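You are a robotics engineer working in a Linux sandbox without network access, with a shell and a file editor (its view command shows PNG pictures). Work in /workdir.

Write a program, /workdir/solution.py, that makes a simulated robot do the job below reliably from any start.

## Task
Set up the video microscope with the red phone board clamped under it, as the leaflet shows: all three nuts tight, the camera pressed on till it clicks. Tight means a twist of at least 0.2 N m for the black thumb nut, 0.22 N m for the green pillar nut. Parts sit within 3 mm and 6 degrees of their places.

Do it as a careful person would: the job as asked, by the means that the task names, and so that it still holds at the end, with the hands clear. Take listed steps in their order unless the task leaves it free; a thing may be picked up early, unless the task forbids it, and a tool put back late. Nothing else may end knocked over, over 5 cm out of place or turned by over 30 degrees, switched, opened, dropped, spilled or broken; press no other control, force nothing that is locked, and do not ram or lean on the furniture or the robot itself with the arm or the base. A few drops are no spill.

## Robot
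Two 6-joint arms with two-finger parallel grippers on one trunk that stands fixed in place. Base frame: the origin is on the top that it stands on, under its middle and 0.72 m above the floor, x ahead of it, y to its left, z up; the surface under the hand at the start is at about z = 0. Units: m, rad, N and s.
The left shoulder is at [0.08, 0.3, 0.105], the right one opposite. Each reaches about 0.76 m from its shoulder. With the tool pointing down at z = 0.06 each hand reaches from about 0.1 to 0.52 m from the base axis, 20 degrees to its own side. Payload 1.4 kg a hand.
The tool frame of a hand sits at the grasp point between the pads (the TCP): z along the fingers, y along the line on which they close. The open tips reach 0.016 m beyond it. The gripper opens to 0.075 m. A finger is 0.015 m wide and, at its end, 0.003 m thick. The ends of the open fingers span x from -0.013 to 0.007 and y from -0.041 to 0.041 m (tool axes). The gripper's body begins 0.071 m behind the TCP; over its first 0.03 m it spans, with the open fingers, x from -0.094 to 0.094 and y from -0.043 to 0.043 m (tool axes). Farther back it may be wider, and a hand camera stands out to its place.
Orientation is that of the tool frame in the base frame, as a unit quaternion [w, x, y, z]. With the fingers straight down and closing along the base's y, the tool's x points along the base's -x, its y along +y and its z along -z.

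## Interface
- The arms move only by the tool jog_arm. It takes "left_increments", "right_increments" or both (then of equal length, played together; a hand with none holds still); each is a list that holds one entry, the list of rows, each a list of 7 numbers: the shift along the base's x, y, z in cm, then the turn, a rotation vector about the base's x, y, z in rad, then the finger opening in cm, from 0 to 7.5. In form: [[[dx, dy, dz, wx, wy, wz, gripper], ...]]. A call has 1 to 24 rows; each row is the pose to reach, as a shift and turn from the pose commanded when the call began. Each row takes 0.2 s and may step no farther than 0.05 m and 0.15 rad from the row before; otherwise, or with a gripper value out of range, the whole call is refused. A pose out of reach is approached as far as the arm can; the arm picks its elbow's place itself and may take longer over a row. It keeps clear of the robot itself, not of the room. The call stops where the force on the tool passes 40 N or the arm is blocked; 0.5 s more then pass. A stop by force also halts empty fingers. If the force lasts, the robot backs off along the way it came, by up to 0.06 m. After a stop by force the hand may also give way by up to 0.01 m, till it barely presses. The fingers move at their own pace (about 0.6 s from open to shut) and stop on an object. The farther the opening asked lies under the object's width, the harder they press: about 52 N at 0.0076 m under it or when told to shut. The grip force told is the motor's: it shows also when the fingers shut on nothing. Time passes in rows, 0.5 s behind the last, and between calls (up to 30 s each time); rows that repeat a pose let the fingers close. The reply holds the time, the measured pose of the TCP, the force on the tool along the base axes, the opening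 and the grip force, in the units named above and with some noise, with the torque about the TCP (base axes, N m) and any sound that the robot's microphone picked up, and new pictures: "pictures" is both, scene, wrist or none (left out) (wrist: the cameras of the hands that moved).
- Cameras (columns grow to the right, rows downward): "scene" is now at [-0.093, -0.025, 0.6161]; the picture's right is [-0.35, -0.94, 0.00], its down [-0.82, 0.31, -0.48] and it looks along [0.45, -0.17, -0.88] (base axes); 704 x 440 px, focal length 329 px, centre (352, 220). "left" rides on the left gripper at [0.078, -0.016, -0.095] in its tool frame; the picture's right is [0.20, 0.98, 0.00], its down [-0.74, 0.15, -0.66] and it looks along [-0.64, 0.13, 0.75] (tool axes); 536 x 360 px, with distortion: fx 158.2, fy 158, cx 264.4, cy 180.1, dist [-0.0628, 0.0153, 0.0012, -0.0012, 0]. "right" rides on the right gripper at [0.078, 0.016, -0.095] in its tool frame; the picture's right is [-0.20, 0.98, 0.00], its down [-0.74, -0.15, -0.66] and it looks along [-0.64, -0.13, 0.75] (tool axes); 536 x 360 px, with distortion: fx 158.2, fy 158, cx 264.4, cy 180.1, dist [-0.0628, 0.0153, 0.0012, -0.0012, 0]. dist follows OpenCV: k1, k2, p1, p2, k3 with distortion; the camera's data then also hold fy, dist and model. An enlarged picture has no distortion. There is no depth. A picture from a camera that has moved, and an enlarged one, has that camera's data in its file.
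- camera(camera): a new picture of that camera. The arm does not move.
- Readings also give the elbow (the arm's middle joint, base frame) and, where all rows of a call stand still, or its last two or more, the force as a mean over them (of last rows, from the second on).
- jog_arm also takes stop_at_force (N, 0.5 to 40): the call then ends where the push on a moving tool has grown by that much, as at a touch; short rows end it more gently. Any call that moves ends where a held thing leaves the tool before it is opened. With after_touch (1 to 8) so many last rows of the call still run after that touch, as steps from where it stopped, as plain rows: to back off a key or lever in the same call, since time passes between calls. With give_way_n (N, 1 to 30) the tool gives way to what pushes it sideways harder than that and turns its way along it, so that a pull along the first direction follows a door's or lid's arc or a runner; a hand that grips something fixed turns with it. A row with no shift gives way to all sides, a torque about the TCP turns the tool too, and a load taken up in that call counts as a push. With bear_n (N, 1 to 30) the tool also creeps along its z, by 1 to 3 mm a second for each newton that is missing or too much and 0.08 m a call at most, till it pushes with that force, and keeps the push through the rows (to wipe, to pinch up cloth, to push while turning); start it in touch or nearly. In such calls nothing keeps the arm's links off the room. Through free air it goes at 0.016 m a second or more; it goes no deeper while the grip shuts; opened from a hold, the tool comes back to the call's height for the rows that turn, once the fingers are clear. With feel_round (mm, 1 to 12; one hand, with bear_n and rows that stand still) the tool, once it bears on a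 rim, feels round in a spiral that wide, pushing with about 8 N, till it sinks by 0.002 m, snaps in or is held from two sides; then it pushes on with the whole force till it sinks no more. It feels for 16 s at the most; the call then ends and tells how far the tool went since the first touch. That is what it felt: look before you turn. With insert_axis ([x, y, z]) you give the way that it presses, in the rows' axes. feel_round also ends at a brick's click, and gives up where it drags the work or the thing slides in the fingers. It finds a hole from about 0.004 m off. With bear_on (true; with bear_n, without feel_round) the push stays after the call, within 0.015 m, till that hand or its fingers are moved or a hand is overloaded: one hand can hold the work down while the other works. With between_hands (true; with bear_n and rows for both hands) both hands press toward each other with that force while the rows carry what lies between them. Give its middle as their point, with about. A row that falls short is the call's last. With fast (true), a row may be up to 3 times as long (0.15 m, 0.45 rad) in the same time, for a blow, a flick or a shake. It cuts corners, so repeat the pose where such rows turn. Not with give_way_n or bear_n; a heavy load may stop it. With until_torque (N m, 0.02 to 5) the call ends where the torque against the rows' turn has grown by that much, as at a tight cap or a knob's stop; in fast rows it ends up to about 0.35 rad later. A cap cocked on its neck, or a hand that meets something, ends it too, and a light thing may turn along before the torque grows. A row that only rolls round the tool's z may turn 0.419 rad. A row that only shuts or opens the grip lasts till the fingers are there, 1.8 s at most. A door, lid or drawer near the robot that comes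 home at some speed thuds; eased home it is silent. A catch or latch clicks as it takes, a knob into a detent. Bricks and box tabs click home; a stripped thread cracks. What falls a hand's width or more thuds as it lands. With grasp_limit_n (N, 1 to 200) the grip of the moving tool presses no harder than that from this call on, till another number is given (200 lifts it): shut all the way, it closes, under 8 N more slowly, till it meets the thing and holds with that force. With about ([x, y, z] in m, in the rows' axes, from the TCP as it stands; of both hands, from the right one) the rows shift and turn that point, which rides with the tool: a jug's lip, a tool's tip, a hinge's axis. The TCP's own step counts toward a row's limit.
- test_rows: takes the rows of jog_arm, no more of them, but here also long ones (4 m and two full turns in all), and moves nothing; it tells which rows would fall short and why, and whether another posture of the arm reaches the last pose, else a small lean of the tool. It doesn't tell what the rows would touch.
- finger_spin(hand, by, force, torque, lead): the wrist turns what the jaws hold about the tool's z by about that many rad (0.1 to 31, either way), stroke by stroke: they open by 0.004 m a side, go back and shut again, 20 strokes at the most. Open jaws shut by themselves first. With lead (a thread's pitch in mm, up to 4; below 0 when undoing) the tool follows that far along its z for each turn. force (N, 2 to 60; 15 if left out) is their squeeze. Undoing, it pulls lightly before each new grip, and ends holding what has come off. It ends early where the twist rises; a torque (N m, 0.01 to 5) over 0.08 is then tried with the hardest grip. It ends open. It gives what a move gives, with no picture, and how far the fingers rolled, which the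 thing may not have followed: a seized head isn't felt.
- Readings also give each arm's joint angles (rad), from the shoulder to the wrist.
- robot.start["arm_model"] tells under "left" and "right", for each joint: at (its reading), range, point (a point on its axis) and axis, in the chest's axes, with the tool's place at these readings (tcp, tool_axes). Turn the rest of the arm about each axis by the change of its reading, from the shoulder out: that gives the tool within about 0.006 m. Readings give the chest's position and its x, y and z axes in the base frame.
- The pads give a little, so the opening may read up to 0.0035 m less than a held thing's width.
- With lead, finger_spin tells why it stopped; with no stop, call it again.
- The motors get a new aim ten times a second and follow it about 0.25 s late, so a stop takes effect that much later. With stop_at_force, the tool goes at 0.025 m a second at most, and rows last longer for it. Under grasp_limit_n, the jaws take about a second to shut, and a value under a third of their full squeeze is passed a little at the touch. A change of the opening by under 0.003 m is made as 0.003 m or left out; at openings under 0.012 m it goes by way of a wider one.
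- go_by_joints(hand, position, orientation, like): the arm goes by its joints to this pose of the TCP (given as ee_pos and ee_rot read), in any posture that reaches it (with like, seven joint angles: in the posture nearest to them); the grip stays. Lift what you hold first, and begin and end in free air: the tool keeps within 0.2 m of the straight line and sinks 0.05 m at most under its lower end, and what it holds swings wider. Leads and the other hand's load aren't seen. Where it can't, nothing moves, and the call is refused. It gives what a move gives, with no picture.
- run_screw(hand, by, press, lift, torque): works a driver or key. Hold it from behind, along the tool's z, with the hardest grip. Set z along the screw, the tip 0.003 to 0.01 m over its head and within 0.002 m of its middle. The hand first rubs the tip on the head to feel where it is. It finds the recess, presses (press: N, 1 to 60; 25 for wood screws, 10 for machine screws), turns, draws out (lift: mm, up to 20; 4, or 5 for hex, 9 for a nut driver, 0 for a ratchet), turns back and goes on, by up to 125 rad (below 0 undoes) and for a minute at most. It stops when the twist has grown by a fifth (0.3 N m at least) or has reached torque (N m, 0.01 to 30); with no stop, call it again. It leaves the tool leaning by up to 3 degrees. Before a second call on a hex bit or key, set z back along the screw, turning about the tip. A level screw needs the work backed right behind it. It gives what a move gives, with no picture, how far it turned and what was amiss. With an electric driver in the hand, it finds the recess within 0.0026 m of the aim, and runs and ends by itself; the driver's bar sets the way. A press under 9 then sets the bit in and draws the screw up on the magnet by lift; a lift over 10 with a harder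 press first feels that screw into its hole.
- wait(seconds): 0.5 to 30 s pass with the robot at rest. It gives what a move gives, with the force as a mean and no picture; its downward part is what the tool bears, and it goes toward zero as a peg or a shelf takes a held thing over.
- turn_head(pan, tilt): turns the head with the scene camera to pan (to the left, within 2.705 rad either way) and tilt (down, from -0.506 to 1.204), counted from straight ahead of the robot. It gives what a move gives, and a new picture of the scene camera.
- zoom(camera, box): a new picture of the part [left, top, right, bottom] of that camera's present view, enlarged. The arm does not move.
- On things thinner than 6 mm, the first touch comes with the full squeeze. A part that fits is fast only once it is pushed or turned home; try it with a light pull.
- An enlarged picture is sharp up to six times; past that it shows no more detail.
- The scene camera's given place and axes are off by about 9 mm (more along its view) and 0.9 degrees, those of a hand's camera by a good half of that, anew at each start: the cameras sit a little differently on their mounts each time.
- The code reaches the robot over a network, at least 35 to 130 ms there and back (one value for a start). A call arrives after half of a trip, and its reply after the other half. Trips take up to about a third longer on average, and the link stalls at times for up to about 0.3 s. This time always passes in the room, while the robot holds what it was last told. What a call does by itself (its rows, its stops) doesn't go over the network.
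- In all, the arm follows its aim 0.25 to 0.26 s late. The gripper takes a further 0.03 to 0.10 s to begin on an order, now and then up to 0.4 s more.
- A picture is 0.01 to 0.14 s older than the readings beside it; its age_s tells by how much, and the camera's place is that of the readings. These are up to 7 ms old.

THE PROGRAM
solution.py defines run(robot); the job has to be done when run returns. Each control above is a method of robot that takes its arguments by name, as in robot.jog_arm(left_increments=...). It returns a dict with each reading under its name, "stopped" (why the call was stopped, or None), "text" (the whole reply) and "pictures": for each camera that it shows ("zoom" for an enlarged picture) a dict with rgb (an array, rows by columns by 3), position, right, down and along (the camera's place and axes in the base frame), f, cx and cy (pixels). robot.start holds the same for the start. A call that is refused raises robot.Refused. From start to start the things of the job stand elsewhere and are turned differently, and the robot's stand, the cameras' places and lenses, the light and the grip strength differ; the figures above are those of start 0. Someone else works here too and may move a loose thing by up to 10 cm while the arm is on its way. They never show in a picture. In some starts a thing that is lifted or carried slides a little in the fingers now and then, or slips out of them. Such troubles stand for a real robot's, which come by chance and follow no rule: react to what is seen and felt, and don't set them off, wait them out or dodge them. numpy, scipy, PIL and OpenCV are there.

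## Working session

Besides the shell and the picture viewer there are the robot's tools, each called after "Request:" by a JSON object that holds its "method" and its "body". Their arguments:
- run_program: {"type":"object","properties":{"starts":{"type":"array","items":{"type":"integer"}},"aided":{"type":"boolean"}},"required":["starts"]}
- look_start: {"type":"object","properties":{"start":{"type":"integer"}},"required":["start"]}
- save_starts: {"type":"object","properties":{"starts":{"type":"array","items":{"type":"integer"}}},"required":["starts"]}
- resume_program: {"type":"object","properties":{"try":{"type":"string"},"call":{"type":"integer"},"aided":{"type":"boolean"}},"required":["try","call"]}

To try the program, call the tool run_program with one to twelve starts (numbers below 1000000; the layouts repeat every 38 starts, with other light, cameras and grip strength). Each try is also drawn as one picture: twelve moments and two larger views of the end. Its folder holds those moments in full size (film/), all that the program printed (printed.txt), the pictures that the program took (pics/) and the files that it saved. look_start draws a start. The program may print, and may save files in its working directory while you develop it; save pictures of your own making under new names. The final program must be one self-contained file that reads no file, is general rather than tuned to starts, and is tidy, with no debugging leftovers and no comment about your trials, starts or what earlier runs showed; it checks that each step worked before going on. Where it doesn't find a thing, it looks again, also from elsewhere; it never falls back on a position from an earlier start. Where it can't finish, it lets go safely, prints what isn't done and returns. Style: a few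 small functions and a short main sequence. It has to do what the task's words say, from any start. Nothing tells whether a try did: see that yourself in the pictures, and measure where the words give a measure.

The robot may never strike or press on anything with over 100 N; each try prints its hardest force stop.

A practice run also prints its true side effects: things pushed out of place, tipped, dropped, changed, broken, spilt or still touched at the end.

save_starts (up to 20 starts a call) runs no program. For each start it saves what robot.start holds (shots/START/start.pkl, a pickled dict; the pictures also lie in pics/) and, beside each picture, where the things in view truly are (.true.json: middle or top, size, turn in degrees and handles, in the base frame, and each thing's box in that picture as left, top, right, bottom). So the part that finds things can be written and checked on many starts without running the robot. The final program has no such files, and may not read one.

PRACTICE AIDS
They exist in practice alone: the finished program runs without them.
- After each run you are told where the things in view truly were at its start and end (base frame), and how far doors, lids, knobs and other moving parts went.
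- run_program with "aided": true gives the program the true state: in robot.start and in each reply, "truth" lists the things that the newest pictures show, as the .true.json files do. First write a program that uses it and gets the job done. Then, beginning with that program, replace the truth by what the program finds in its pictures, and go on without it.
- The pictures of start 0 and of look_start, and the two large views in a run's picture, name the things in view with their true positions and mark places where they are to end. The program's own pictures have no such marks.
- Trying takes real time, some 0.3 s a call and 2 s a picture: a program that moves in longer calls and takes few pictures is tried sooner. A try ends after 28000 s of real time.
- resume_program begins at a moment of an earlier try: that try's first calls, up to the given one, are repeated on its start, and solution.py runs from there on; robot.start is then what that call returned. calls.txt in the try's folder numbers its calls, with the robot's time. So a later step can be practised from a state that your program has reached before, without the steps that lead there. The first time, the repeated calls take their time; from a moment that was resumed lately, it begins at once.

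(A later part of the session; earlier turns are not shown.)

```bash
cd /workdir; python3 dev/sum.py 57 190 191 195 199 203 207 | cut -c1-700
```

```text
057_start190 STAND [279. -84.] 0  |cradl r0t10 
  board@96 l0t10 !108 forced drop at row 15 of 17 !109 the red phone board slipped out of the fingers in [deliver, carry, travel, swing, swing, send, send] far#75l(-9.7 2.8 1.5 ) BAD (-4.9 1.6 0.0)  |board r0t0 
  clamp@168 l0t20 !181 forced drop at row 13 of 24 !182 the left gold clamp slipped out of the fingers in [deliver, carry, travel, swing, swing, send, send] SEARCH left gold clamp FOUND left gold clamp [325.  48.  -0.] up 1.00 views 1 
  clamp@187 l1t0 STOP  |clamp r0t0 
  clamp@251 l0t20 ok taps2 
  thumb@302 r0t0 ok taps2  |thumb r0t30 
  long@480 l0t62 !493 forced drop at row 6 of 24 !494 the long spacer slipped out of the fingers in [deliver, carry, travel, swing, swing, send, send] ok (0.9 1.1 1.7) 
  lamp@513 l0t58 !524 forced drop at row 7 of 22 !525 the ring lamp slipped out of the fingers in [deliver, carry, travel, swing, swing, send, send] BAD (-0.0 0.0 0.0) SEARCH ring lamp FOUND ring lamp [200. -96.   0.] up 1.00 views 1 
  lamp@554 l2t40 rock moved:lamp BAD (0.0 0.0 0.0) !625 the ring lamp does not sit right in [deliver] BAD (0.0 -0.0 0.0) SEARCH ring lamp FOUND ring lamp [ 689. -143.   20.] up -0.05 views 4 
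  lamp@674 lw16t-0s-14 STOP !680 the ring lamp is not where it was in [fetch, make_sure] SEARCH ring lamp FOUND ring lamp [ 556. -126.   42.] up -0.11 views 7 
  lamp@732 rw22t-0 lean !738 the ring lamp is not where it was in [fetch, make_sure] SEARCH ring lamp FOUND NOT ring lamp [ 554. -126.   42.] up -0.08 views 16 FOUND ring lamp [-53. 145.  29.] up -0.00 views 2 
  lamp@830 r5t70s-26 !834 the ring lamp is not where it was in [fetch, make_sure] SEARCH ring lamp !837 there is no clear way for the arm in [find_again, search, search, wide_views, park, swing, find] moved:thumb moved:MOVED FOUND NOT ring lamp [-53. 145.  29.] up -0.00 views 16 SEARCH ring lamp FOUND ring lamp [ 687. -141.   18.] up -0.04 views 4 
  lamp@1038 rw16t-0 STOP !1043 the ring lamp is not where it was in [fetch, make_sure] SEARCH ring lamp FOUND NOT ring lamp [ 687. -141.   18.] up -0.04 views 16 FOUND ring lamp [-60. 143.  29.] up -0.00 views 2 
  lamp@1136 r5t70s-26 !1141 the ring lamp is not where it was in [fetch, make_sure] !1141 the ring lamp could not be put in its place FAILED <run_path>.Hopeless: the ring lamp could not be put in its place
057_start191 MISSING ['right gold clamp'] SEARCH right gold clamp FOUND right gold clamp [ 130. -100.   -0.] up 1.00 views 6 STAND [ 285. -380.] 1 
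  cradl@96 r0t20s14 STOP 
  cradl@114 r0t0 BAD (-0.3 -0.7 1.8) ok 
  board@176 r0t-10 !190 forced drop at row 9 of 19 !191 the red phone board slipped out of the fingers in [deliver, carry, travel, swing, swing, send, send] BAD (-0.0 0.0 0.0) SEARCH red phone board moved:thumb FOUND NOT red phone board [ 284. -381.   21.] up 1.00 views 16 SEARCH red phone board FOUND red phone board [ 246. -381.   28.] up -0.96 views 2 
  board@377 rw40t-50 lean moved:board SEARCH red phone board FOUND red phone board [463. -17.   6.] up -0.99 views 1 
  board@406 lw40t-50 lean !415 the fingers did not shut on the red phone board in [fetch, take_hold] 
  board@416 rw40t-50 lean SEARCH red phone board FOUND red phone board [483. -31.   0.] up 1.00 views 1  |board r0t40 
  clamp@505 r0t0 !517 forced drop at row 14 of 19 !518 the left gold clamp slipped out of the fingers in [deliver, carry, travel, swing, swing, send, send] far#202s(-1.2 -0.8 -3.8 ) BAD (-1.2 -0.9 -3.9) 
  clamp@526 r0t20 !529 the left gold clamp is not where it was in [fetch, make_sure] far#211s(-0.9 -1.0 -4.5 ) BAD (-0.9 -1.0 -4.4) 
  clamp@535 l0t53 far#213l(22.1 11.6 -8.2 ) !542 the left gold clamp is not where it was in [fetch, make_sure] 
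  clamp@542 r1t30 STOP SEARCH left gold clamp FOUND left gold clamp [ 307. -248.   -0.] up 1.00 views 1 
  clamp@558 r0t0 ok taps2 
  clamp@601 r0t10 far#266r(0.1 0.4 -3.9 ) ok 
  thumb@642 r0t0 !657 forced drop at row 17 of 21 !658 the left thumb nut slipped out of the fingers in [deliver, carry, travel, swing, swing, send, send] BAD (-0.0 0.0 0.0) SEARCH left thumb nut FOUND left thumb nut [ 236. -218.   -0.] up 1.00 views 1 
  thumb@685 lw26t-50 lean moved:thumb SEARCH left thumb nut FOUND left thumb nut [262. -79.  11.] up 0.17 views 1  |thumb r0t-40  |thumb r0t0  |long r0t62 
  lamp@1001 r0t20d60 fell58 moved:lamp ok 
  orang@1045 r0t20d36 far#504s(9.7 -6.9 -8.2 ) fell33 moved:orang ok  |focus r0t40 
  brack@1140 r2t-10 !1152 forced drop at row 3 of 24 !1153 the monitor bracket slipped out of the fingers in [deliver, carry, travel, swing, swing, send, send] SEARCH monitor bracket FOUND monitor bracket [ 140. -529.   -0.] up 1.00 views 2 
  brack@1167 r4t-20 !1178 the monitor bracket is not where it was in [fetch, make_sure] SEARCH monitor bracket FOUND monitor bracket [ 141. -524.    0.] up 1.00 views 1 
  brack@1187 r3t-10 moved:brack ok  |washe r0t20 
  green@1271 r0t30 !1287 forced drop at row 6 of 24 !1288 the green nut slipped out of the fingers in [deliver, carry, travel, swing, swing, send, send] SEARCH green nut FOUND green nut [ 356. -672.   15.] up -1.00 views 2 
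  green@1302 rw34t-53 lean SEARCH green nut FOUND green nut [284. -66.  17.] up -0.00 views 1 
  green@1331 rw34t90 STOP  |green r0t70  |lens r0t45  |camer r0t40 
  monit@1553 r0t0 STOP 
  monit@1573 r5t40 ok (0.5 -0.9 -1.6) DONE cpu 869 02:58:50 3259s
057_start195 MISSING ['focus arm', 'monitor bracket'] SEARCH focus arm FOUND focus arm [ 155. -421.   -0.] up 1.00 views 6 SEARCH monitor bracket FOUND monitor bracket [ 116. -553.   -0.] up 1.00 views 6 STAND [ 180. -180.] 1  |cradl r0t0 
  board@168 r0t0 !183 forced drop at row 13 of 22 heard184:thud !184 the red phone board slipped out of the fingers in [deliver, carry, travel, swing, swing, send, send] BAD (-0.0 0.0 0.0) SEARCH red phone board FOUND NOT red phone board [ 180. -180.   21.] up 1.00 views 16 !428 the red phone board is not to be found SKIP red phone board SEARCH red phone board FOUND NOT red phone board [ 180. -180.   21.] up 1.00 views 16 FOUND red phone board [152. 652.  14.] up -0.96 views 12 
  clamp@650 l0t10 !665 forced drop at row 9 of 17 !666 the left gold clamp slipped out of the fingers in [deliver, carry, travel, swing, swing, send, send] BAD (-1.2 0.8 -2.7) 
  clamp@674 r0t10 !679 the left gold clamp is not where it was in [fetch, make_sure] ok (-1.6 -1.1 -1.0) 
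  clamp@682 l0t0 STOP 
  clamp@701 r0t20 !704 the right gold clamp is not where it was in [fetch, make_sure] SEARCH right gold clamp FOUND right gold clamp [236.  70.  -0.] up 1.00 views 1 
  clamp@707 r0t20 far#118r(-12.4 -22.9 15.5 ) !709 the right gold clamp is not where it was in [fetch, make_sure] 
  clamp@709 l0t0 STOP SEARCH right gold clamp FOUND right gold clamp [213.  22.  -0.] up 1.00 views 1 
  clamp@716 r0t-10 far#120r(-0.3 3.1 1.9 ) !719 the right gold clamp is not where it was in [fetch, make_sure] 
  clamp@719 r0t20 far#121r(-2.3 -7.3 19.6 ) !721 the right gold clamp is not where it was in [fetch, make_sure] 
  clamp@721 l0t0 STOP SEARCH right gold clamp FOUND right gold clamp [211.  46.   0.] up 1.00 views 1 
  clamp@728 r0t20 !733 the right gold clamp is not where it was in [fetch, make_sure] SEARCH right gold clamp FOUND right gold clamp [225.  63.  -0.] up 1.00 views 1 
  clamp@736 r0t20 far#125r(-6.5 -15.1 11.7 ) !738 the right gold clamp is not where it was in [fetch, make_sure] 
  clamp@738 l1t0 STOP SEARCH right gold clamp FOUND right gold clamp [208.  33.   0.] up 1.00 views 1 
  clamp@747 r0t-10 far#127r(3.4 -5.4 0.1 ) !750 the right gold clamp is not where it was in [fetch, make_sure] 
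  clamp@750 r0t20 far#128r(1.5 -8.1 19.2 ) !752 the right gold clamp is not where it was in [fetch, make_sure] 
  clamp@752 r0t20 far#130r(-1.3 -4.8 -4.1 ) !765 The right arm was held up: a pose was out of reach in [swing, swing, send, send] ok 
  thumb@796 r0t0 ok taps2 
  thumb@890 r0t40 STOP moved:thumb !896 the right thumb nut is not where it was in [fetch, make_sure] SEARCH right thumb nut FOUND right thumb nut [-47. -57.   0.] up 1.00 views 2 
  thumb@904 r0t-20 !907 the right thumb nut is not where it was in [fetch, make_sure] 
  thumb@907 r0t-10 ok taps2 
  long@1018 l0t62 rock ok 
  lamp@1074 r0t30d48 fell46 moved:lamp ok 
  orang@1120 r0t-20 STOP !1135 forced drop at row 6 of 24 !1136 the orange spacer slipped out of the fingers in [set_down, travel, swing, swing, send, send] SEARCH orange spacer FOUND orange spacer [-116.  -45.    0.] up 1.00 views 1  |orang r0t50  |focus r0t30 
  brack@1240 r0t30 far#381l(0.3 -12.1 1.3 ) ok 
  washe@1285 l0t45 !1298 forced drop at row 4 of 16 !1299 the washer slipped out of the fingers in [deliver, carry, travel, swing, swing, send, send] far#411s(-5.7 -6.1 6.6 ) ok  |green r0t40 
  lens@1407 r0t40 !1419 forced drop at row 2 of 24 !1420 the zoom lens slipped out of the fingers in [deliver, carry, travel, swing, swing, send, send] SEARCH zoom lens FOUND zoom lens [ 217. -452.   22.] up 0.00 views 2 
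  lens@1434 rw44t-90 STOP 
  lens@1455 lw44t-50 STOP  |lens r0t20  |camer r0t40 
  monit@1572 l4t56 !1652 stopped in row 9 (left hand): the arm was blocked; the commanded pose is now the measured one in [deliver, enter, enter, glide, se 
  monit@1664 l1t70 far#639l(18.3 -4.6 10.9 ) moved:monit far#641l(-19.9 10.1 -8.3 ) !1677 The left arm was held up: stopped in row 22 (left hand): the arm was blocked; the commanded pose is now the measured one in [swing !1679 The left arm was held up: stopped in row 3 (left hand): the arm was blocked; the commanded pose is now the measured one in [swing, !1681 the left arm does not get through in [deliver, carry, travel, swing] 
  monit@1692 l1t58 far#657s(0.5 8.2 -9.1 ) !1713 stopped in row 9 (left hand): the arm was blocked; the commanded pose is now the measured one in [deliver, carry, settle, settle,  ok (0.4 -0.8 -3.3) DONE cpu 1126 03:16:00 3771s
057_start199 STAND [279. -85.] 0 
  cradl@57 l0t20 !71 forced drop at row 9 of 24 heard72:thud !72 the teal cradle slipped out of the fingers in [deliver, carry, travel, swing, swing, send, send] SEARCH teal cradle FOUND teal cradle [469.  -3.   0.] up 1.00 views 2  |cradl l0t20  |board l0t10 
  clamp@179 l0t20 !191 forced drop at row 9 of 16 !192 the left gold clamp slipped out of the fingers in [deliver, carry, travel, swing, swing, send, send] ok 
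  clamp@196 r0t0 BAD (-0.2 0.2 -1.0) !243 the right gold clamp does not sit right in [deliver] BAD (-0.4 0.1 -0.5) 
  clamp@251 l0t20 !253 the right gold clamp is not where it was in [fetch, make_sure] 
  clamp@253 l0t20 rock ok 
  thumb@290 r0t0 ok (-0.1 1.3 0.9)  |thumb r0t30 
  long@478 l0t-10 STOP moved:long 
  long@498 r0t62 !504 the long spacer is not where it was in [fetch, make_sure] SEARCH long spacer moved:MOVED moved:thumb FOUND NOT long spacer [230.  90.   0.] up 1.00 views 16 SEARCH long spacer FOUND long spacer [179. 121.  15.] up 0.00 views 2 
  long@598 l0t70 rock fell49 moved:long ok  |lamp r0t58 
  orang@713 r0t56s14 STOP !728 forced drop at row 5 of 23 heard729:thud !729 the orange spacer slipped out of the fingers in [set_down, travel, swing, swing, send, send] SEARCH orange spacer FOUND orange spacer [576.  23.   0.] up 1.00 views 1 
  orang@740 l0t53s-14 STOP far#407l(3.7 1.4 -0.2 ) 
  orang@763 l0t45d12 far#411l(0.9 3.4 5.5 ) !765 the orange spacer is not where it was in [fetch, make_sure] 
  orang@765 r0t30d36 rock fell30 moved:orang ok  |focus r0t30 
  brack@858 r0t0 STOP  |brack l0t58 
  washe@920 r0t53 !939 forced drop at row 2 of 23 !940 the washer slipped out of the fingers in [deliver, carry, travel, swing, swing, send, send] far#516s(-0.7 -4.5 -1.1 ) ok  |green r0t30  |lens r0t45  |camer r0t20 
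  monit@1143 l0t62 far#676r(3.1 12.6 5.6 ) ok (-1.3 0.1 -0.7) DONE cpu 388 02:27:24 2260s
057_start203 MISSING ['washer'] SEARCH washer FOUND washer [ 440. -108.   -0.] up 1.00 views 1 STAND [275. -86.] 0 
  cradl@57 l0t20 far#36l(69.6 -25.2 1.0 ) !63 the teal cradle is not where it was in [fetch, make_sure] 
  cradl@63 l0t40s-14 STOP  |cradl r0t0  |board l0t10 
  clamp@164 l0t10 far#144l(-0.3 2.2 0.1 ) ok  |clamp l0t20  |thumb l0t30 
  thumb@335 l0t20 ok taps5  |long r0t62 
  lamp@506 r0t0 STOP !520 a pose was out of reach in [fetch, settle, settle, glide, send, send]  |lamp r2t-20 
  orang@572 r0t30d36 fell33 moved:orang ok 
  focus@616 r0t40 !629 forced drop at row 13 of 22 heard630:thud !630 the focus arm slipped out of the fingers in [deliver, carry, travel, swing, swing, send, send] BAD (-0.0 0.0 -0.0) SEARCH focus arm FOUND focus arm [ 370. -247.   40.] up -1.00 views 2 
  focus@661 rw30t-30 STOP 
  focus@683 lw52t-56 lean moved:focus SEARCH focus arm FOUND focus arm [441.  35.   0.] up 1.00 views 1  |focus l0t45 
  brack@761 r0t30 !771 forced drop at row 3 of 21 !772 the monitor bracket slipped out of the fingers in [deliver, carry, travel, swing, swing, send, send] far#467r(-1.8 -0.1 -23.8 ) BAD (-0.0 0.0 -0.0) SEARCH monitor bracket FOUND monitor bracket [ 280. -429.   -0.] up 1.00 views 2 
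  brack@803 r1t50 far#478r(9.8 1.9 0.1 ) moved:brack ok 
  washe@844 r0t30 far#512r(-0.7 -7.2 1.6 ) !858 forced drop at row 12 of 15 heard859:thud !859 the washer slipped out of the fingers in [deliver, carry, travel, swing, swing, send, send] ok 
  green@863 r0t0 STOP  |green r0t40 
  lens@970 r0t20 !983 forced drop at row 4 of 13 !984 the zoom lens slipped out of the fingers in [deliver, carry, travel, swing, swing, send, send] BAD (0.0 -0.0 0.0) SEARCH zoom lens FOUND zoom lens [ 172. -171.   22.] up -0.00 views 2  |lens r0t45  |camer r0t20 
  monit@1114 l0t62 ok (-1.1 0.5 -1.3) DONE cpu 511 02:39:07 2366s
057_start207 MISSING ['focus arm'] SEARCH focus arm FOUND focus arm [431. -96.  -0.] up 1.00 views 4 STAND [276. -80.] 1 
  cradl@82 r0t10 ok taps4 
  board@138 l0t10 !151 forced drop at row 14 of 19 !152 the red phone board slipped out of the fingers in [deliver, carry, travel, swing, swing, send, send] BAD (-2.6 -1.5 -2.1) 
  board@172 r0t0 far#106r(-19.9 24.1 5.6 ) !179 the red phone board is not where it was in [fetch, make_sure]  |board r0t0  |clamp r0t0  |clamp r1t30 
  thumb@313 r0t0 ok taps2 
  thumb@411 l0t30 ok taps2 
  long@507 l0t40d72 !519 forced drop at row 7 of 14 heard520:thud !520 the long spacer slipped out of the fingers in [deliver, carry, travel, swing, swing, send, send] BAD (1.6 2.0 4.5) 
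  long@539 r0t62 !544 the long spacer is not where it was in [fetch, make_sure] ok (0.3 1.6 0.2) 
  lamp@554 r0t20d60 fell58 moved:lamp heard589:thud far#410r(-0.2 0.6 -47.9 ) far#418l(-0.4 1.3 -48.6 ) BAD (-0.4 0.9 -48.7) !600 the ring lamp does not sit right in [deliver] 
  lamp@600 r5t53 moved:board moved:thumb moved:MOVED SEARCH stand moved:brack heard624:thud !624 the ring lamp slipped out of the fingers in [deliver, carry, watch, see_stand, find_again, search, search, wide_views, park, swing SEARCH ring lamp moved:lamp moved:green FOUND NOT ring lamp [ 367. -355.  312.] up 0.99 views 15 SEARCH ring lamp FOUND ring lamp [ 180. -326.   34.] up -0.11 views 7 
  lamp@756 rw58t-0 STOP !761 the ring lamp is not where it was in [fetch, make_sure] SEARCH ring lamp FOUND ring lamp [565. -81.  32.] up -0.19 views 16 
  lamp@844 rw22t0 lean !848 the ring lamp is not where it was in [fetch, make_sure] SEARCH ring lamp FOUND ring lamp [-57. 240.  40.] up -0.05 views 2 
  lamp@857 lw22t-0 lean !863 the ring lamp is not where it was in [fetch, make_sure] SEARCH ring lamp !931 The right arm was held up: stopped in row 22 (right hand): the force on the tool passed its limit at 41 N (the readings are from a !933 The right arm was held up: stopped in row 7 (right hand): the force on the tool passed its limit at 42 N (the readings are from af FOUND NOT ring lamp [-86. 238.  29.] up -0.00 views 15 SEARCH ring lamp moved:board moved:lamp moved:brack moved:MOVED FOUND NOT ring lamp [-86. 238.  29.] up -0.00 views 16 SEARCH ring lamp FOUND ring lamp [-47. 146.  32.] up 0.31 views 1 
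  lamp@1032 lw22t0 lean !1039 the ring lamp is not where it was in [fetch, make_sure] SEARCH ring lamp FOUND NOT ring lamp [-47. 146.  32.] up 0.31 views 16 SEARCH ring lamp moved:board FOUND NOT ring lamp [-47. 146.  32.] up 0.31 views 16 SEARCH ring lamp FOUND ring lamp [-59. 233.  34.] up -0.10 views 3 
  lamp@1220 lw22t-0 lean !1226 the ring lamp is not where it was in [fetch, make_sure] 
  lamp@1226 lw22t-0s-26 lean SEARCH ring lamp FOUND ring lamp [ 206. -187.    7.] up 0.99 views 1 
  lamp@1238 r3t20 !1242 the ring lamp is not where it was in [fetch, make_sure] SEARCH ring lamp moved:board moved:lamp moved:lens moved:thumb moved:MOVED moved:brack FOUND NOT ring lamp [ 206. -187.    7.] up 0.99 views 16 SEARCH ring lamp FOUND ring lamp [ 162. -390.   29.] up -0.00 views 7 
  lamp@1370 rw22t0 lean FAILED RuntimeError: time limit
```

```bash
cd /workdir; python3 dev/sum.py 57 211 212 214 218 219 220 | sed 's/ in \[deliver, carry, travel, swing, swing, send, send\]//g; s/ in \[fetch, make_sure\]//g' | cut -c1-520
```

```text
057_start211 MISSING ['washer'] SEARCH washer FOUND washer [543.  13.  -0.] up 1.00 views 2 STAND [ 276. -182.] 0 
  cradl@61 r0t0s-14 STOP far#39s(-4.4 3.0 3.9 ) far#40r(0.7 0.9 -2.1 )  |cradl r0t0 
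  board@116 r0t10 !129 forced drop at row 2 of 18 !130 the red phone board slipped out of the fingers BAD (0.0 0.0 -0.0) SEARCH red phone board FOUND red phone board [361.  34.   9.] up 0.99 views 2  |board l0t20 
  clamp@225 r0t-10 rock ok taps4 
  clamp@285 l0t0 STOP 
  clamp@306 r0t0 ok taps3  |thumb r0t0  |thumb r0t0 
  long@549 r0t62 rock ok 
  lamp@611 r0t0 STOP !626 forced drop at row 10 of 24 heard627:thud !627 the ring lamp slipped out of the fingers in [set_down, travel, swing, swing, send, send] SEARCH ring lamp FOUND ring lamp [ 347. -339.   -0.] up 1.00 views 2 
  lamp@640 r0t30d48 fell49 moved:lamp ok 
  orang@685 r0t45d12 !699 forced drop at row 15 of 21 heard700:thud !700 the orange spacer slipped out of the fingers BAD (0.0 -0.0 0.0) SEARCH orange spacer FOUND orange spacer [384.  -9.  -0.] up 1.00 views 2  |orang l0t56 
  focus@781 r0t30 moved:focus ok 
  brack@828 r0t0 STOP  |brack l0t58 
  washe@892 l0t50 !904 forced drop at row 7 of 18 !905 the washer slipped out of the fingers far#585s(2.4 -2.3 16.5 ) ok  |green r0t30 
  lens@1010 l0t45 !1024 forced drop at row 10 of 22 heard1025:thud !1025 the zoom lens slipped out of the fingers BAD (-0.0 0.0 -0.0) SEARCH zoom lens FOUND zoom lens [358. -61.  22.] up -0.00 views 2 
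  lens@1058 lw44t-90s-14 STOP  |lens l0t70  |camer r0t40 
  monit@1178 l1t70 moved:monit ok taps3 (0.8 -0.4 -1.9) DONE cpu 497 02:40:38 2418s
057_start212 MISSING ['blue camera'] SEARCH blue camera FOUND blue camera [ 472. -233.   -0.] up 1.00 views 7 STAND [ 282. -182.] 1 
  cradl@98 l0t40s14 STOP  |cradl r0t0  |board r0t10 
  clamp@213 r0t0 !225 forced drop at row 2 of 13 !226 the left gold clamp slipped out of the fingers BAD (-0.2 -0.2 -4.9) 
  clamp@234 r0t20 !237 the left gold clamp is not where it was far#152r(-0.3 4.8 -7.2 ) BAD (0.0 -0.2 -5.5) 
  clamp@243 l0t20 !249 the left gold clamp is not where it was ok  |clamp r0t0 
  thumb@291 r0t0 moved:thumb !297 the left thumb nut is not where it was SEARCH left thumb nut FOUND left thumb nut [314. -10.   0.] up 1.00 views 1 
  thumb@300 l0t30 !313 forced drop at row 10 of 15 !314 the left thumb nut slipped out of the fingers BAD (-0.0 -0.0 -0.0) SEARCH left thumb nut FOUND left thumb nut [210.  -0.  -0.] up 1.00 views 1 
  thumb@343 r0t30 ok taps2  |thumb r0t0 
  long@528 r0t40d72 fell72 moved:long ok 
  lamp@583 r0t20d60 fell58 moved:lamp ok 
  orang@626 l0t58s-14 STOP 
  orang@649 r0t20d36 fell34 moved:orang ok 
  focus@692 r0t40 !705 forced drop at row 7 of 17 heard706:thud !706 the focus arm slipped out of the fingers BAD (-0.0 -0.0 -0.0) SEARCH focus arm FOUND NOT focus arm [ 362. -186.  114.] up 1.00 views 16 !961 the focus arm is not to be found FAILED <run_path>.Hopeless: the focus arm is not to be found
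057_start214 STAND [ 280. -185.] 0 
  cradl@54 l0t0 STOP !67 forced drop at row 6 of 8 !68 the teal cradle slipped out of the fingers in [set_down, travel, swing, swing, send, send] SEARCH teal cradle FOUND teal cradle [178.   1.   0.] up 1.00 views 1  |cradl r0t0 
  board@121 r0t10 !134 forced drop at row 5 of 16 !135 the red phone board slipped out of the fingers BAD (0.0 0.0 0.0) SEARCH red phone board FOUND red phone board [274. -29.   0.] up 1.00 views 1  |board l0t30 
  clamp@232 r0t20 !248 forced drop at row 4 of 18 !249 the left gold clamp slipped out of the fingers BAD (1.1 -0.4 -7.9) 
  clamp@256 l0t30 STOP moved:board !272 the left gold clamp slipped out of the fingers in [set_down, travel, swing, swing, send, send] SEARCH left gold clamp FOUND left gold clamp [275.  21.  -0.] up 1.00 views 2  |clamp r0t0 
  clamp@331 l0t0 STOP  |clamp r0t0 
  thumb@393 r0t0 moved:thumb far#276r(62.3 2.1 -1.3 ) !399 the left thumb nut is not where it was 
  thumb@399 r0t0  |thumb l0t30 
  thumb@482 r0t30 ok taps2 
  long@594 l0t62 rock fell79 moved:long ok  |lamp r4t30 
  orang@700 r0t20d36 !712 forced drop at row 6 of 14 heard713:thud !713 the orange spacer slipped out of the fingers BAD (0.0 0.0 -0.0) SEARCH orange spacer FOUND orange spacer [ 441. -143.   -0.] up 1.00 views 1 
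  orang@740 r0t20d36 fell35 moved:orang ok  |focus r0t40 
  brack@830 r0t0 STOP 
  brack@851 l0t58 moved:brack ok 
  washe@898 r0t30 moved:washe ok  |green r0t40 
  lens@1035 r0t45 !1047 forced drop at row 16 of 24 heard1048:thud !1048 the zoom lens slipped out of the fingers SEARCH zoom lens FOUND zoom lens [ 527. -203.   22.] up 0.00 views 9  |lens r0t70  |camer r0t40 
  monit@1214 r0t50 STOP 
  monit@1235 l1t70 far#773s(-2.7 -4.8 -2.8 ) ok taps3 (-0.6 -0.3 -2.0) DONE cpu 457 02:37:18 2506s
057_start218 MISSING ['right gold clamp', 'green nut'] SEARCH right gold clamp FOUND right gold clamp [164. -38.  -0.] up 1.00 views 8 SEARCH green nut FOUND green nut [ 470. -232.    0.] up 1.00 views 1 STAND [ 275. -187.] 0 
  cradl@103 r0t0 ok taps3 
  board@157 r0t45 !171 there is no clear way for the arm in [deliver, carry, travel, swing, find]  |board r0t45 
  clamp@221 l0t20 !235 forced drop at row 6 of 24 !236 the left gold clamp slipped out of the fingers BAD (0.9 -0.4 -7.3) 
  clamp@245 r0t0 SEARCH stand moved:board !275 the left gold clamp slipped out of the fingers in [deliver, carry, watch, see_stand, find_again, search, search, wide_views, park, heard276:thud SEARCH left gold clamp FOUND left gold clamp [412.  87.   1.] up 0.99 views 1 
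  clamp@285 l0t40 SEARCH stand moved:MOVED heard357:thud FOUND NOT stand [ 274. -187.    0.] up 1.00 views 17 SEARCH stand FOUND NOT stand [ 274. -187.    0.] up 1.00 views 16 !544 the stand is not to be found FAILED <run_path>.Hopeless: the stand is not to be found
057_start219 STAND [276. -85.] 0 
  cradl@54 l0t10s-14 STOP !65 forced drop at row 6 of 14 !66 the teal cradle slipped out of the fingers in [set_down, travel, swing, swing, send, send] SEARCH teal cradle FOUND teal cradle [318. 151.  10.] up 1.00 views 2  |cradl l0t10  |board l0t10 
  clamp@175 l0t10 far#175s(2.2 -0.3 -0.1 ) ok 
  clamp@225 l0t20 far#188l(-2.7 55.8 -2.0 ) !230 the right gold clamp is not where it was  |clamp l0t20 
  thumb@272 l0t30 ok taps2  |thumb r0t30 
  long@442 r0t40d72 rock fell71 moved:long ok (-0.6 1.4 1.5) 
  lamp@499 r0t30d48 !511 forced drop at row 7 of 15 !512 the ring lamp slipped out of the fingers BAD (0.0 0.0 -0.0) SEARCH ring lamp FOUND ring lamp [ 340. -266.   22.] up -1.00 views 2 
  lamp@543 rw30t-30 STOP 
  lamp@562 lw30t-58 lean !567 the ring lamp is not where it was SEARCH ring lamp FOUND ring lamp [131. -29.  22.] up -1.00 views 1 far#388r(-0.8 17.9 1.2 ) !577 no hand can take the ring lamp to its place FAILED <run_path>.Hopeless: no hand can take the ring lamp to its place
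057_start220 STAND [ 274. -288.] 0  |cradl r0t0  |board r0t0  |clamp r0t0  |clamp r0t0  |thumb r0t0  |thumb r0t0 
  long@416 r0t40d72 fell72 moved:long ok  |lamp r0t58 
  orang@520 r0t20d36 !532 forced drop at row 4 of 20 !533 the orange spacer slipped out of the fingers BAD (-1.5 -2.3 2.5) 
  orang@552 r0t56 !554 the orange spacer is not where it was BAD (-0.1 -2.5 2.3) 
  orang@572 l0t70 !578 the orange spacer is not where it was ok (0.4 -0.3 2.9) 
  focus@594 r0t30 moved:focus far#472r(0.3 0.2 -19.1 ) far#480l(0.4 1.0 -19.3 ) BAD (0.3 0.1 -19.8) !646 the focus arm does not sit right in [deliver] 
  focus@646 r0t45 far#489r(4.7 -0.2 -0.6 ) far#508r(0.4 0.0 -19.7 ) far#516l(0.7 -0.6 -20.5 ) BAD (0.6 -0.2 -20.2) !697 the focus arm does not sit right in [deliver] 
  focus@697 r3t30 moved:board moved:long moved:lamp moved:thumb SEARCH stand !723 the focus arm slipped out of the fingers in [deliver, carry, watch, see_stand, find_again, search, search, wide_views, park, swing SEARCH focus arm FOUND NOT focus arm [ 365. -298.  336.] up 0.90 views 15 SEARCH focus arm FOUND NOT focus arm [ 365. -298.  336.] up 0.90 views 16 !963 the focus arm is not to be found FAILED <run_path>.Hopeless: the focus arm is not to be found
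```

```bash
cd /workdir; cat dev/src/20_vision.py
```

```text
# ---------------------------------------------------------------- fitting models to pictures

def told_pose(picture):
    """Where the robot says that the picture was taken from."""
    return pose(1000 * np.array(picture['position']), rot(rotvec(np.array([picture['right'], picture['down'], picture['along']]).T)))


class View:
    """An undistorted picture and the pose T of its camera."""

    def __init__(self, picture, T=None):
        self.f, self.centre = picture['f'], np.array([picture['cx'], picture['cy']]) - 0.5
        self.told = told_pose(picture)
        self.T = self.told if T is None else T
        self.rgb, self.size = picture['rgb'], np.array(picture['rgb'].shape[1::-1])

    def project(self, points):
        v = (points - self.T[:3, 3]) @ self.T[:3, :3]
        return self.f * v[..., :2] / np.maximum(v[..., 2:], 1e-3) + self.centre

    def rays(self, pixels):
        v = (np.asarray(pixels, float) - self.centre) / self.f
        return unit(np.concatenate([v, np.ones_like(v[..., :1])], -1)) @ self.T[:3, :3].T

    def on_level(self, pixels, z):
        rays = self.rays(pixels)
        return self.T[:3, 3] + rays * (z - self.T[2, 3]) / np.minimum(rays[..., 2:], -1e-3)

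    def scale(self, point):
        """Pixels per mm at that point."""
        return self.f / max((point - self.T[:3, 3]) @ self.T[:3, 2], 20.0)

    def inside(self, pixels, margin=3):
        return ((pixels > margin) & (pixels < self.size - 1 - margin)).all(-1)

    def colours(self, pixels, blur=0.7):
        """The blurred picture's colours at a table of pixels."""
        at = np.clip(pixels, 0, self.size - 1)
        lo, hi = np.maximum(at.min((0, 1)) - 3 * blur - 2, 0).astype(int), (at.max((0, 1)) + 3 * blur + 3).astype(int)
        crop = cv2.GaussianBlur(self.rgb[lo[1]:hi[1], lo[0]:hi[0]].astype(np.float32), (0, 0), blur)
        return cv2.remap(crop, (at - lo).astype(np.float32), None, cv2.INTER_LINEAR, borderMode=cv2.BORDER_REPLICATE)


class Edges:
    """Those edge points of a shape at pose T that the view should show, and the change of colour across each."""

    def __init__(self, view, shape, T, others=(), most=420, faint=False):
        eye = apply(inv(T), view.T[:3, 3])
        sight = unit(shape.points - eye)
        front1, front2 = dots(sight, shape.n1) < 0, dots(sight, shape.n2) < 0
        outline = front1 != front2
        height = shape.points @ np.round(T[2, :3])
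        resting = T[2, 3] + height.min() < 9.5 and np.abs(T[2, :3]).max() > 0.9
        shadowed = resting & (height < height.min() + 0.2) & ~shape.metal
        mirroring = dots(sight + 0.35 * shape.decal, shape.decal) > 0                # a decal seen from far aside
        rows = np.flatnonzero(~shadowed & ~mirroring & (outline | (front1 & (dots(shape.n1, shape.n2) < 0.85))))
        rows = rows[view.inside(view.project(apply(T, shape.points[rows])), 4)]
        seen = view.f * np.linalg.norm(np.cross(shape.along[rows], sight[rows]), axis=1) / np.linalg.norm(shape.points[rows] - eye, axis=1)
        reach = np.cumsum(shape.length[rows] * seen)
        rows = rows[np.diff(reach // max(3.0, reach.max(initial=0) / (2 * most)), prepend=0) > 0]
        both = shape.n1[rows] + shape.n2[rows]
        grazed = unit(np.cross(shape.along[rows], sight[rows]))
        grazed = np.where(outline[rows, None], grazed * np.sign(dots(grazed, both))[:, None], unit(both))
        rounding = shape.fillet[rows, None] * (grazed - both / (1 + dots(shape.n1[rows], shape.n2[rows]))[:, None])
        sharp = apply(T, shape.points[rows])
        pixels = view.project(sharp)
        tangent = unit(view.project(sharp + 0.1 * shape.along[rows] @ T[:3, :3].T) - pixels)
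        normal = tangent[:, ::-1] * (1, -1)
        rays = view.rays(np.concatenate([pixels, pixels + 1.6 * normal, pixels - 1.6 * normal]))
        depth, colour, owner = (a.reshape(3, len(rows), *a.shape[1:]) for a in cast([(shape, T), *others], view.T[:3, 3], rays))
        distance = np.linalg.norm(sharp - view.T[:3, 3], axis=1)
        hidden = (depth[0] < distance - 0.6) | ((owner[1:] > 0) & (depth[1:] < distance - 3)).any(0)
        change = colour[1] - colour[2]
        metal = change.any(1) | (np.abs(np.diff(depth[1:].clip(max=1e4), axis=0)[0]) > 2) if faint else (shape.metal & outline)[rows]
        plain = metal | (np.linalg.norm(change, axis=1) > 0.16 * colour[1:].mean((0, 2)) + 8)
        keep = ~hidden & plain & (owner[1:] == 0).any(0)
        self.view, self.rows, self.normal, self.change = view, rows[keep], normal[keep], change[keep]
        self.local, self.outward, self.metal = (shape.points[rows] + rounding)[keep], grazed[keep], metal[keep]

    def match(self, steps):
        """How far these steps of colour across the edges go the expected way; round what shines any way will do."""
        along = np.maximum(dots(steps, unit(self.change)[:, None]), 0)
        return np.where(self.metal[:, None], np.linalg.norm(steps, axis=2), along)

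    def jacobian(self, T):
        """Pixels of the points, and how they shift across their edges as T is moved and as the shape swells."""
        view, points = self.view, apply(T, self.local)
        v = (points - view.T[:3, 3]) @ view.T[:3, :3]
        slope = np.c_[self.normal, -dots(self.normal, v[:, :2]) / v[:, 2]] * view.f / v[:, 2:] @ view.T[:3, :3].T
        return view.project(points), np.c_[slope, np.cross(points - T[:3, 3], slope), dots(slope @ T[:3, :3], self.outward)]

    def response(self, pixels, half, blur):
        """How much the picture looks like the expected edge at pixels (points x places x 2); may exceed 1."""
        across = half * self.normal[:, None]
        a, b = self.view.colours(pixels + across, blur), self.view.colours(pixels - across, blur)
        return self.match(a - b) ** 2 / (np.linalg.norm(a - b, axis=2) + 1e-3) / (6 + 0.075 * (a + b).mean(2))

    def peaks(self, T, reach):
        """Offsets across each edge at which the picture has an edge like it, and their weights."""
        pixels, _ = self.jacobian(T)
        steps = np.arange(-reach, reach + 1.0)
        line = pixels[:, None] + steps[None, :, None] * self.normal[:, None]
        sideways = (self.normal[:, ::-1] * (1.5, -1.5))[:, None]
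        profile = sum(np.split(self.view.colours(np.concatenate([line - sideways, line, line + sideways])), 3)) / 3
        slope = profile[:, 2:] - profile[:, :-2]
        along = self.match(slope)
        left, mid, right = along[:, :-2], along[:, 1:-1], along[:, 2:]
        strength = mid ** 2 / (np.linalg.norm(slope[:, 1:-1], axis=2) + 1e-3) / (5 + 0.1 * profile[:, 2:-2].mean(2))
        weight = np.where((mid >= left) & (mid > right), strength ** 2 / (1 + strength ** 2), 0)
        offset = steps[2:-2] + np.clip((right - left) / (2 * (2 * mid - left - right) + 1e-6), -0.5, 0.5)
        best = np.argsort(-weight, axis=1)[:, :5]
        return pixels, np.take_along_axis(offset, best, 1), np.take_along_axis(weight, best, 1)


@dataclass
class Fit:
    T: np.ndarray
    score: float = 0.0                                      # share of the expected edges that were found
    count: int = 0                                          # edge points in sight
    middle: np.ndarray = None                               # where those lie
    info: np.ndarray = None                                 # inverse covariance from the picture
    pull: np.ndarray = None                                 # info times the move that the picture alone asks for


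def search_near(view, shape, T, cov, others):
    """The best pose on a grid over what cov allows round T, and the grid's step in pixels."""
    edges = Edges(view, shape, T, others, most=45)
    if len(edges.local) < 6:
        return T, 0.0
    root = np.linalg.cholesky(cov)
    _, sizes, ways = np.linalg.svd(edges.jacobian(T)[1][:, :6] @ root / math.sqrt(len(edges.local)), full_matrices=False)
    step = 2.5
    while np.prod(2 * np.round(3.2 * sizes / step) + 1) > 4000:
        step *= 1.2
    grid = np.meshgrid(*[np.arange(-n, n + 1) * step / max(size, 1e-6) for size in sizes for n in [round(3.2 * size / step)]])
    grid = np.stack(grid, -1).reshape(-1, 6)
    moves, points = grid @ ways @ root.T, apply(T, edges.local)[:, None]
    response = edges.response(view.project(points + moves[:, :3] + np.cross(moves[:, 3:], points - T[:3, 3])), 0.7 * step, round(step) / 2)
    best = np.argmax((response ** 2 / (1 + response ** 2)).mean(0) - 0.006 * dots(grid, grid))
    return moved(T, moves[best]), step


def refine(view, shape, T, prior, cov, others=(), reaches=(10, 5)):
    """Moves T till the shape's edges lie on those of the picture; prior and cov tell what was known before.

    The shape may swell or shrink a little, since blur and glare make things look larger or smaller.
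    """
    stiffness, swell = np.pad(np.linalg.inv(cov), (0, 1)), 0.0
    for reach in reaches:
        edges = Edges(view, shape, T, others)
        if len(edges.local) < 6:
            return Fit(T)
        (_, offset, weight), J, move = edges.peaks(T, reach + 2), edges.jacobian(T)[1], np.r_[np.zeros(6), swell]
        scale = view.scale(apply(T, edges.local.mean(0)))
        noise = (0.3 ** 2 + (0.08 * scale) ** 2) * max(1, len(J) / 25)
        firmness = np.r_[np.zeros(6), 1 / (0.2 ** 2 + (0.3 / scale) ** 2)]
        for sigma in np.geomspace(max(reach / 2.5, 1.2), 0.9, 7):
            miss = offset - (J @ move)[:, None]
            like = weight * np.exp(-0.5 * (miss / sigma) ** 2)
            share = like / (like.sum(1, keepdims=True) + 0.12) / (noise * sigma)
            info, pull = (J.T * share.sum(1)) @ J + np.diag(firmness), J.T @ (share * miss).sum(1) - firmness * move
            step = np.linalg.solve(info + stiffness, pull + stiffness @ (np.r_[gap(T, prior), 0] - move))
            move += step
        T, swell = moved(T, move[:6]), move[6]
    support = np.minimum((weight * np.exp(-0.5 * (miss / 1.3) ** 2)).max(1) / 0.6, 1)
    drop_swell = np.c_[np.eye(6), -info[:6, 6] / info[6, 6]]
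    return Fit(T, float(support.mean()), len(support), apply(T, edges.local.mean(0)), drop_swell @ info[:, :6], drop_swell @ (pull - info @ step))


def evidence(view, shape, T, others):
    """How many bits of edge in the picture the shape at T explains, faint ones too, less those that it lacks."""
    edges = Edges(view, shape, T, others, 2000, faint=True)
    if len(edges.local) < 6:
        return 0
    pixels, offset, weight = edges.peaks(T, 5)
    weight = weight * np.exp(-offset ** 2 / 8)
    found = weight.max(1) > 0.17
    spots = (pixels + edges.normal * np.take_along_axis(offset, weight.argmax(1)[:, None], 1))[found]
    return (1 / np.maximum(np.clip(1 - cdist(spots, spots) / 4, 0, 1).sum(1), 1)).sum() - 0.8 * (~found).sum()


def locate(view, shape, T, cov, others):
    """Fits the shape to the picture, wherever cov allows it to be round T."""
    start, step = search_near(view, shape, T, cov, others)
    return refine(view, shape, start, T, cov, others, (round(2 * step) + 2, 5))
```

```bash
cd /workdir; cat dev/ck.py; sed -n '/^def cast/,$p' dev/src/10_solid.py; grep -h "slipped out" runs/0{49,52,53,54,55,56}_start*/dbg.txt | cut -c1-200
```

```text
exec(open('/workdir/dev/lib.py').read())
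os.chdir('/tmp'); exec(open('/workdir/dev/exp/dbg.py').read()); os.chdir('/workdir')
class Rob: pass
def load_ck(f): return restore(Rob(),base64.b64encode(open(f,'rb').read()))
def load_obs(run):
    out=[]
    with open(run+'/obs.pkl','rb') as f:
        while True:
            try: o=pickle.load(f)
            except EOFError: break
            C=o['C']; o['view']=View(dict(rgb=cv2.imdecode(o['jpg'],1),f=o['f'],cx=o['centre'][0]+.5,cy=o['centre'][1]+.5,position=C[:3,3]/1000,right=C[:3,0],down=C[:3,1],along=C[:3,2]))
            o['others']=[(SHAPES[n] if isinstance(n,str) else fingers(round(n[1]),n[2]),U) for n,U in o['others'] if isinstance(n,str) or 0<=n[1]<80]; out.append(o)
    return out
def big(view,items,others=(),up=2,gamma=1):
    im=cv2.resize(np.clip(255*(np.clip(view.rgb,0,255)/255)**gamma,0,255).astype('u1')[:,:,::-1],None,fx=up,fy=up,interpolation=cv2.INTER_CUBIC)
    for shape,T in items:
        e=Edges(view,shape,T,others)
        if not len(e.local): continue
        px,off,w=e.peaks(T,5); good=(w*np.exp(-0.5*(off/1.3)**2)).max(1)>0.3
        for u,g in zip((px+.5)*up-.5,good): cv2.circle(im,(int(round(u[0])),int(round(u[1]))),1,(0,255,0) if g else (0,0,255),-1)
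    return im
def cast(scene, origin, rays):
    """Depth, rough colour and index in the scene (a list of (shape, pose); -1 is the table) that the rays meet."""
    depth, colour = np.full(len(rays), np.inf), np.tile(TABLE_COLOUR, (len(rays), 1))
    owner = np.full(len(rays), -1)
    for index, (shape, T) in enumerate(scene):
        o, d = (origin - T[:3, 3]) @ T[:3, :3], rays @ T[:3, :3]
        toward = shape.centres - o
        near = (d @ toward.T) ** 2 > dots(toward, toward) - shape.radii ** 2
        for k in np.flatnonzero(near.any(0)):
            rows = np.flatnonzero(near[:, k])
            t, normal, inner = shape.solids[k].hit(o, d[rows])
            first = t < depth[rows]
            shade = (0.58 + 0.42 * (normal[first] @ T[2, :3])) * np.where(inner[first], 0.6, 1)
            rows = rows[first]
            depth[rows], colour[rows], owner[rows] = t[first], shape.solids[k].colour * shade[:, None], index
    return depth, colour, owner


[632 1208s] TROUBLE the focus arm slipped out of the fingers; trying again in ['set_down', 'travel', 'swing', 'swing', 'send', 'send']
[74 140s] TROUBLE the teal cradle slipped out of the fingers; trying again in ['set_down', 'travel', 'swing', 'swing', 'send', 'send']
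[932 1669s] TROUBLE the monitor bracket slipped out of the fingers; trying again in ['set_down', 'travel', 'swing', 'swing', 'send', 'send']
[77 138s] TROUBLE the teal cradle slipped out of the fingers; trying again in ['lift', 'lift', 'line', 'send', 'send']
[65 122s] TROUBLE the teal cradle slipped out of the fingers; trying again in ['deliver', 'lift', 'lift', 'line', 'send', 'send']
[977 1866s] TROUBLE the blue camera slipped out of the fingers; trying again in ['deliver', 'carry', 'travel', 'swing', 'swing', 'send', 'send']
[105 250s] TROUBLE the teal cradle slipped out of the fingers; trying again in ['deliver', 'carry', 'settle', 'settle', 'glide', 'send', 'send']
[737 1398s] TROUBLE the monitor bracket slipped out of the fingers; trying again in ['deliver', 'carry', 'travel', 'swing', 'swing', 'send', 'send']
[348 663s] TROUBLE the right thumb nut slipped out of the fingers; trying again in ['deliver', 'screw_down', 'send', 'send', 'send']
[839 1611s] TROUBLE the blue camera slipped out of the fingers; trying again in ['deliver', 'carry', 'travel', 'swing', 'swing', 'send', 'send']
[375 640s] TROUBLE the right thumb nut slipped out of the fingers; trying again in ['deliver', 'carry', 'travel', 'swing', 'swing', 'send', 'send']
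[118 219s] TROUBLE the teal cradle slipped out of the fingers; trying again in ['deliver', 'carry', 'travel', 'swing', 'swing', 'send', 'send']
```

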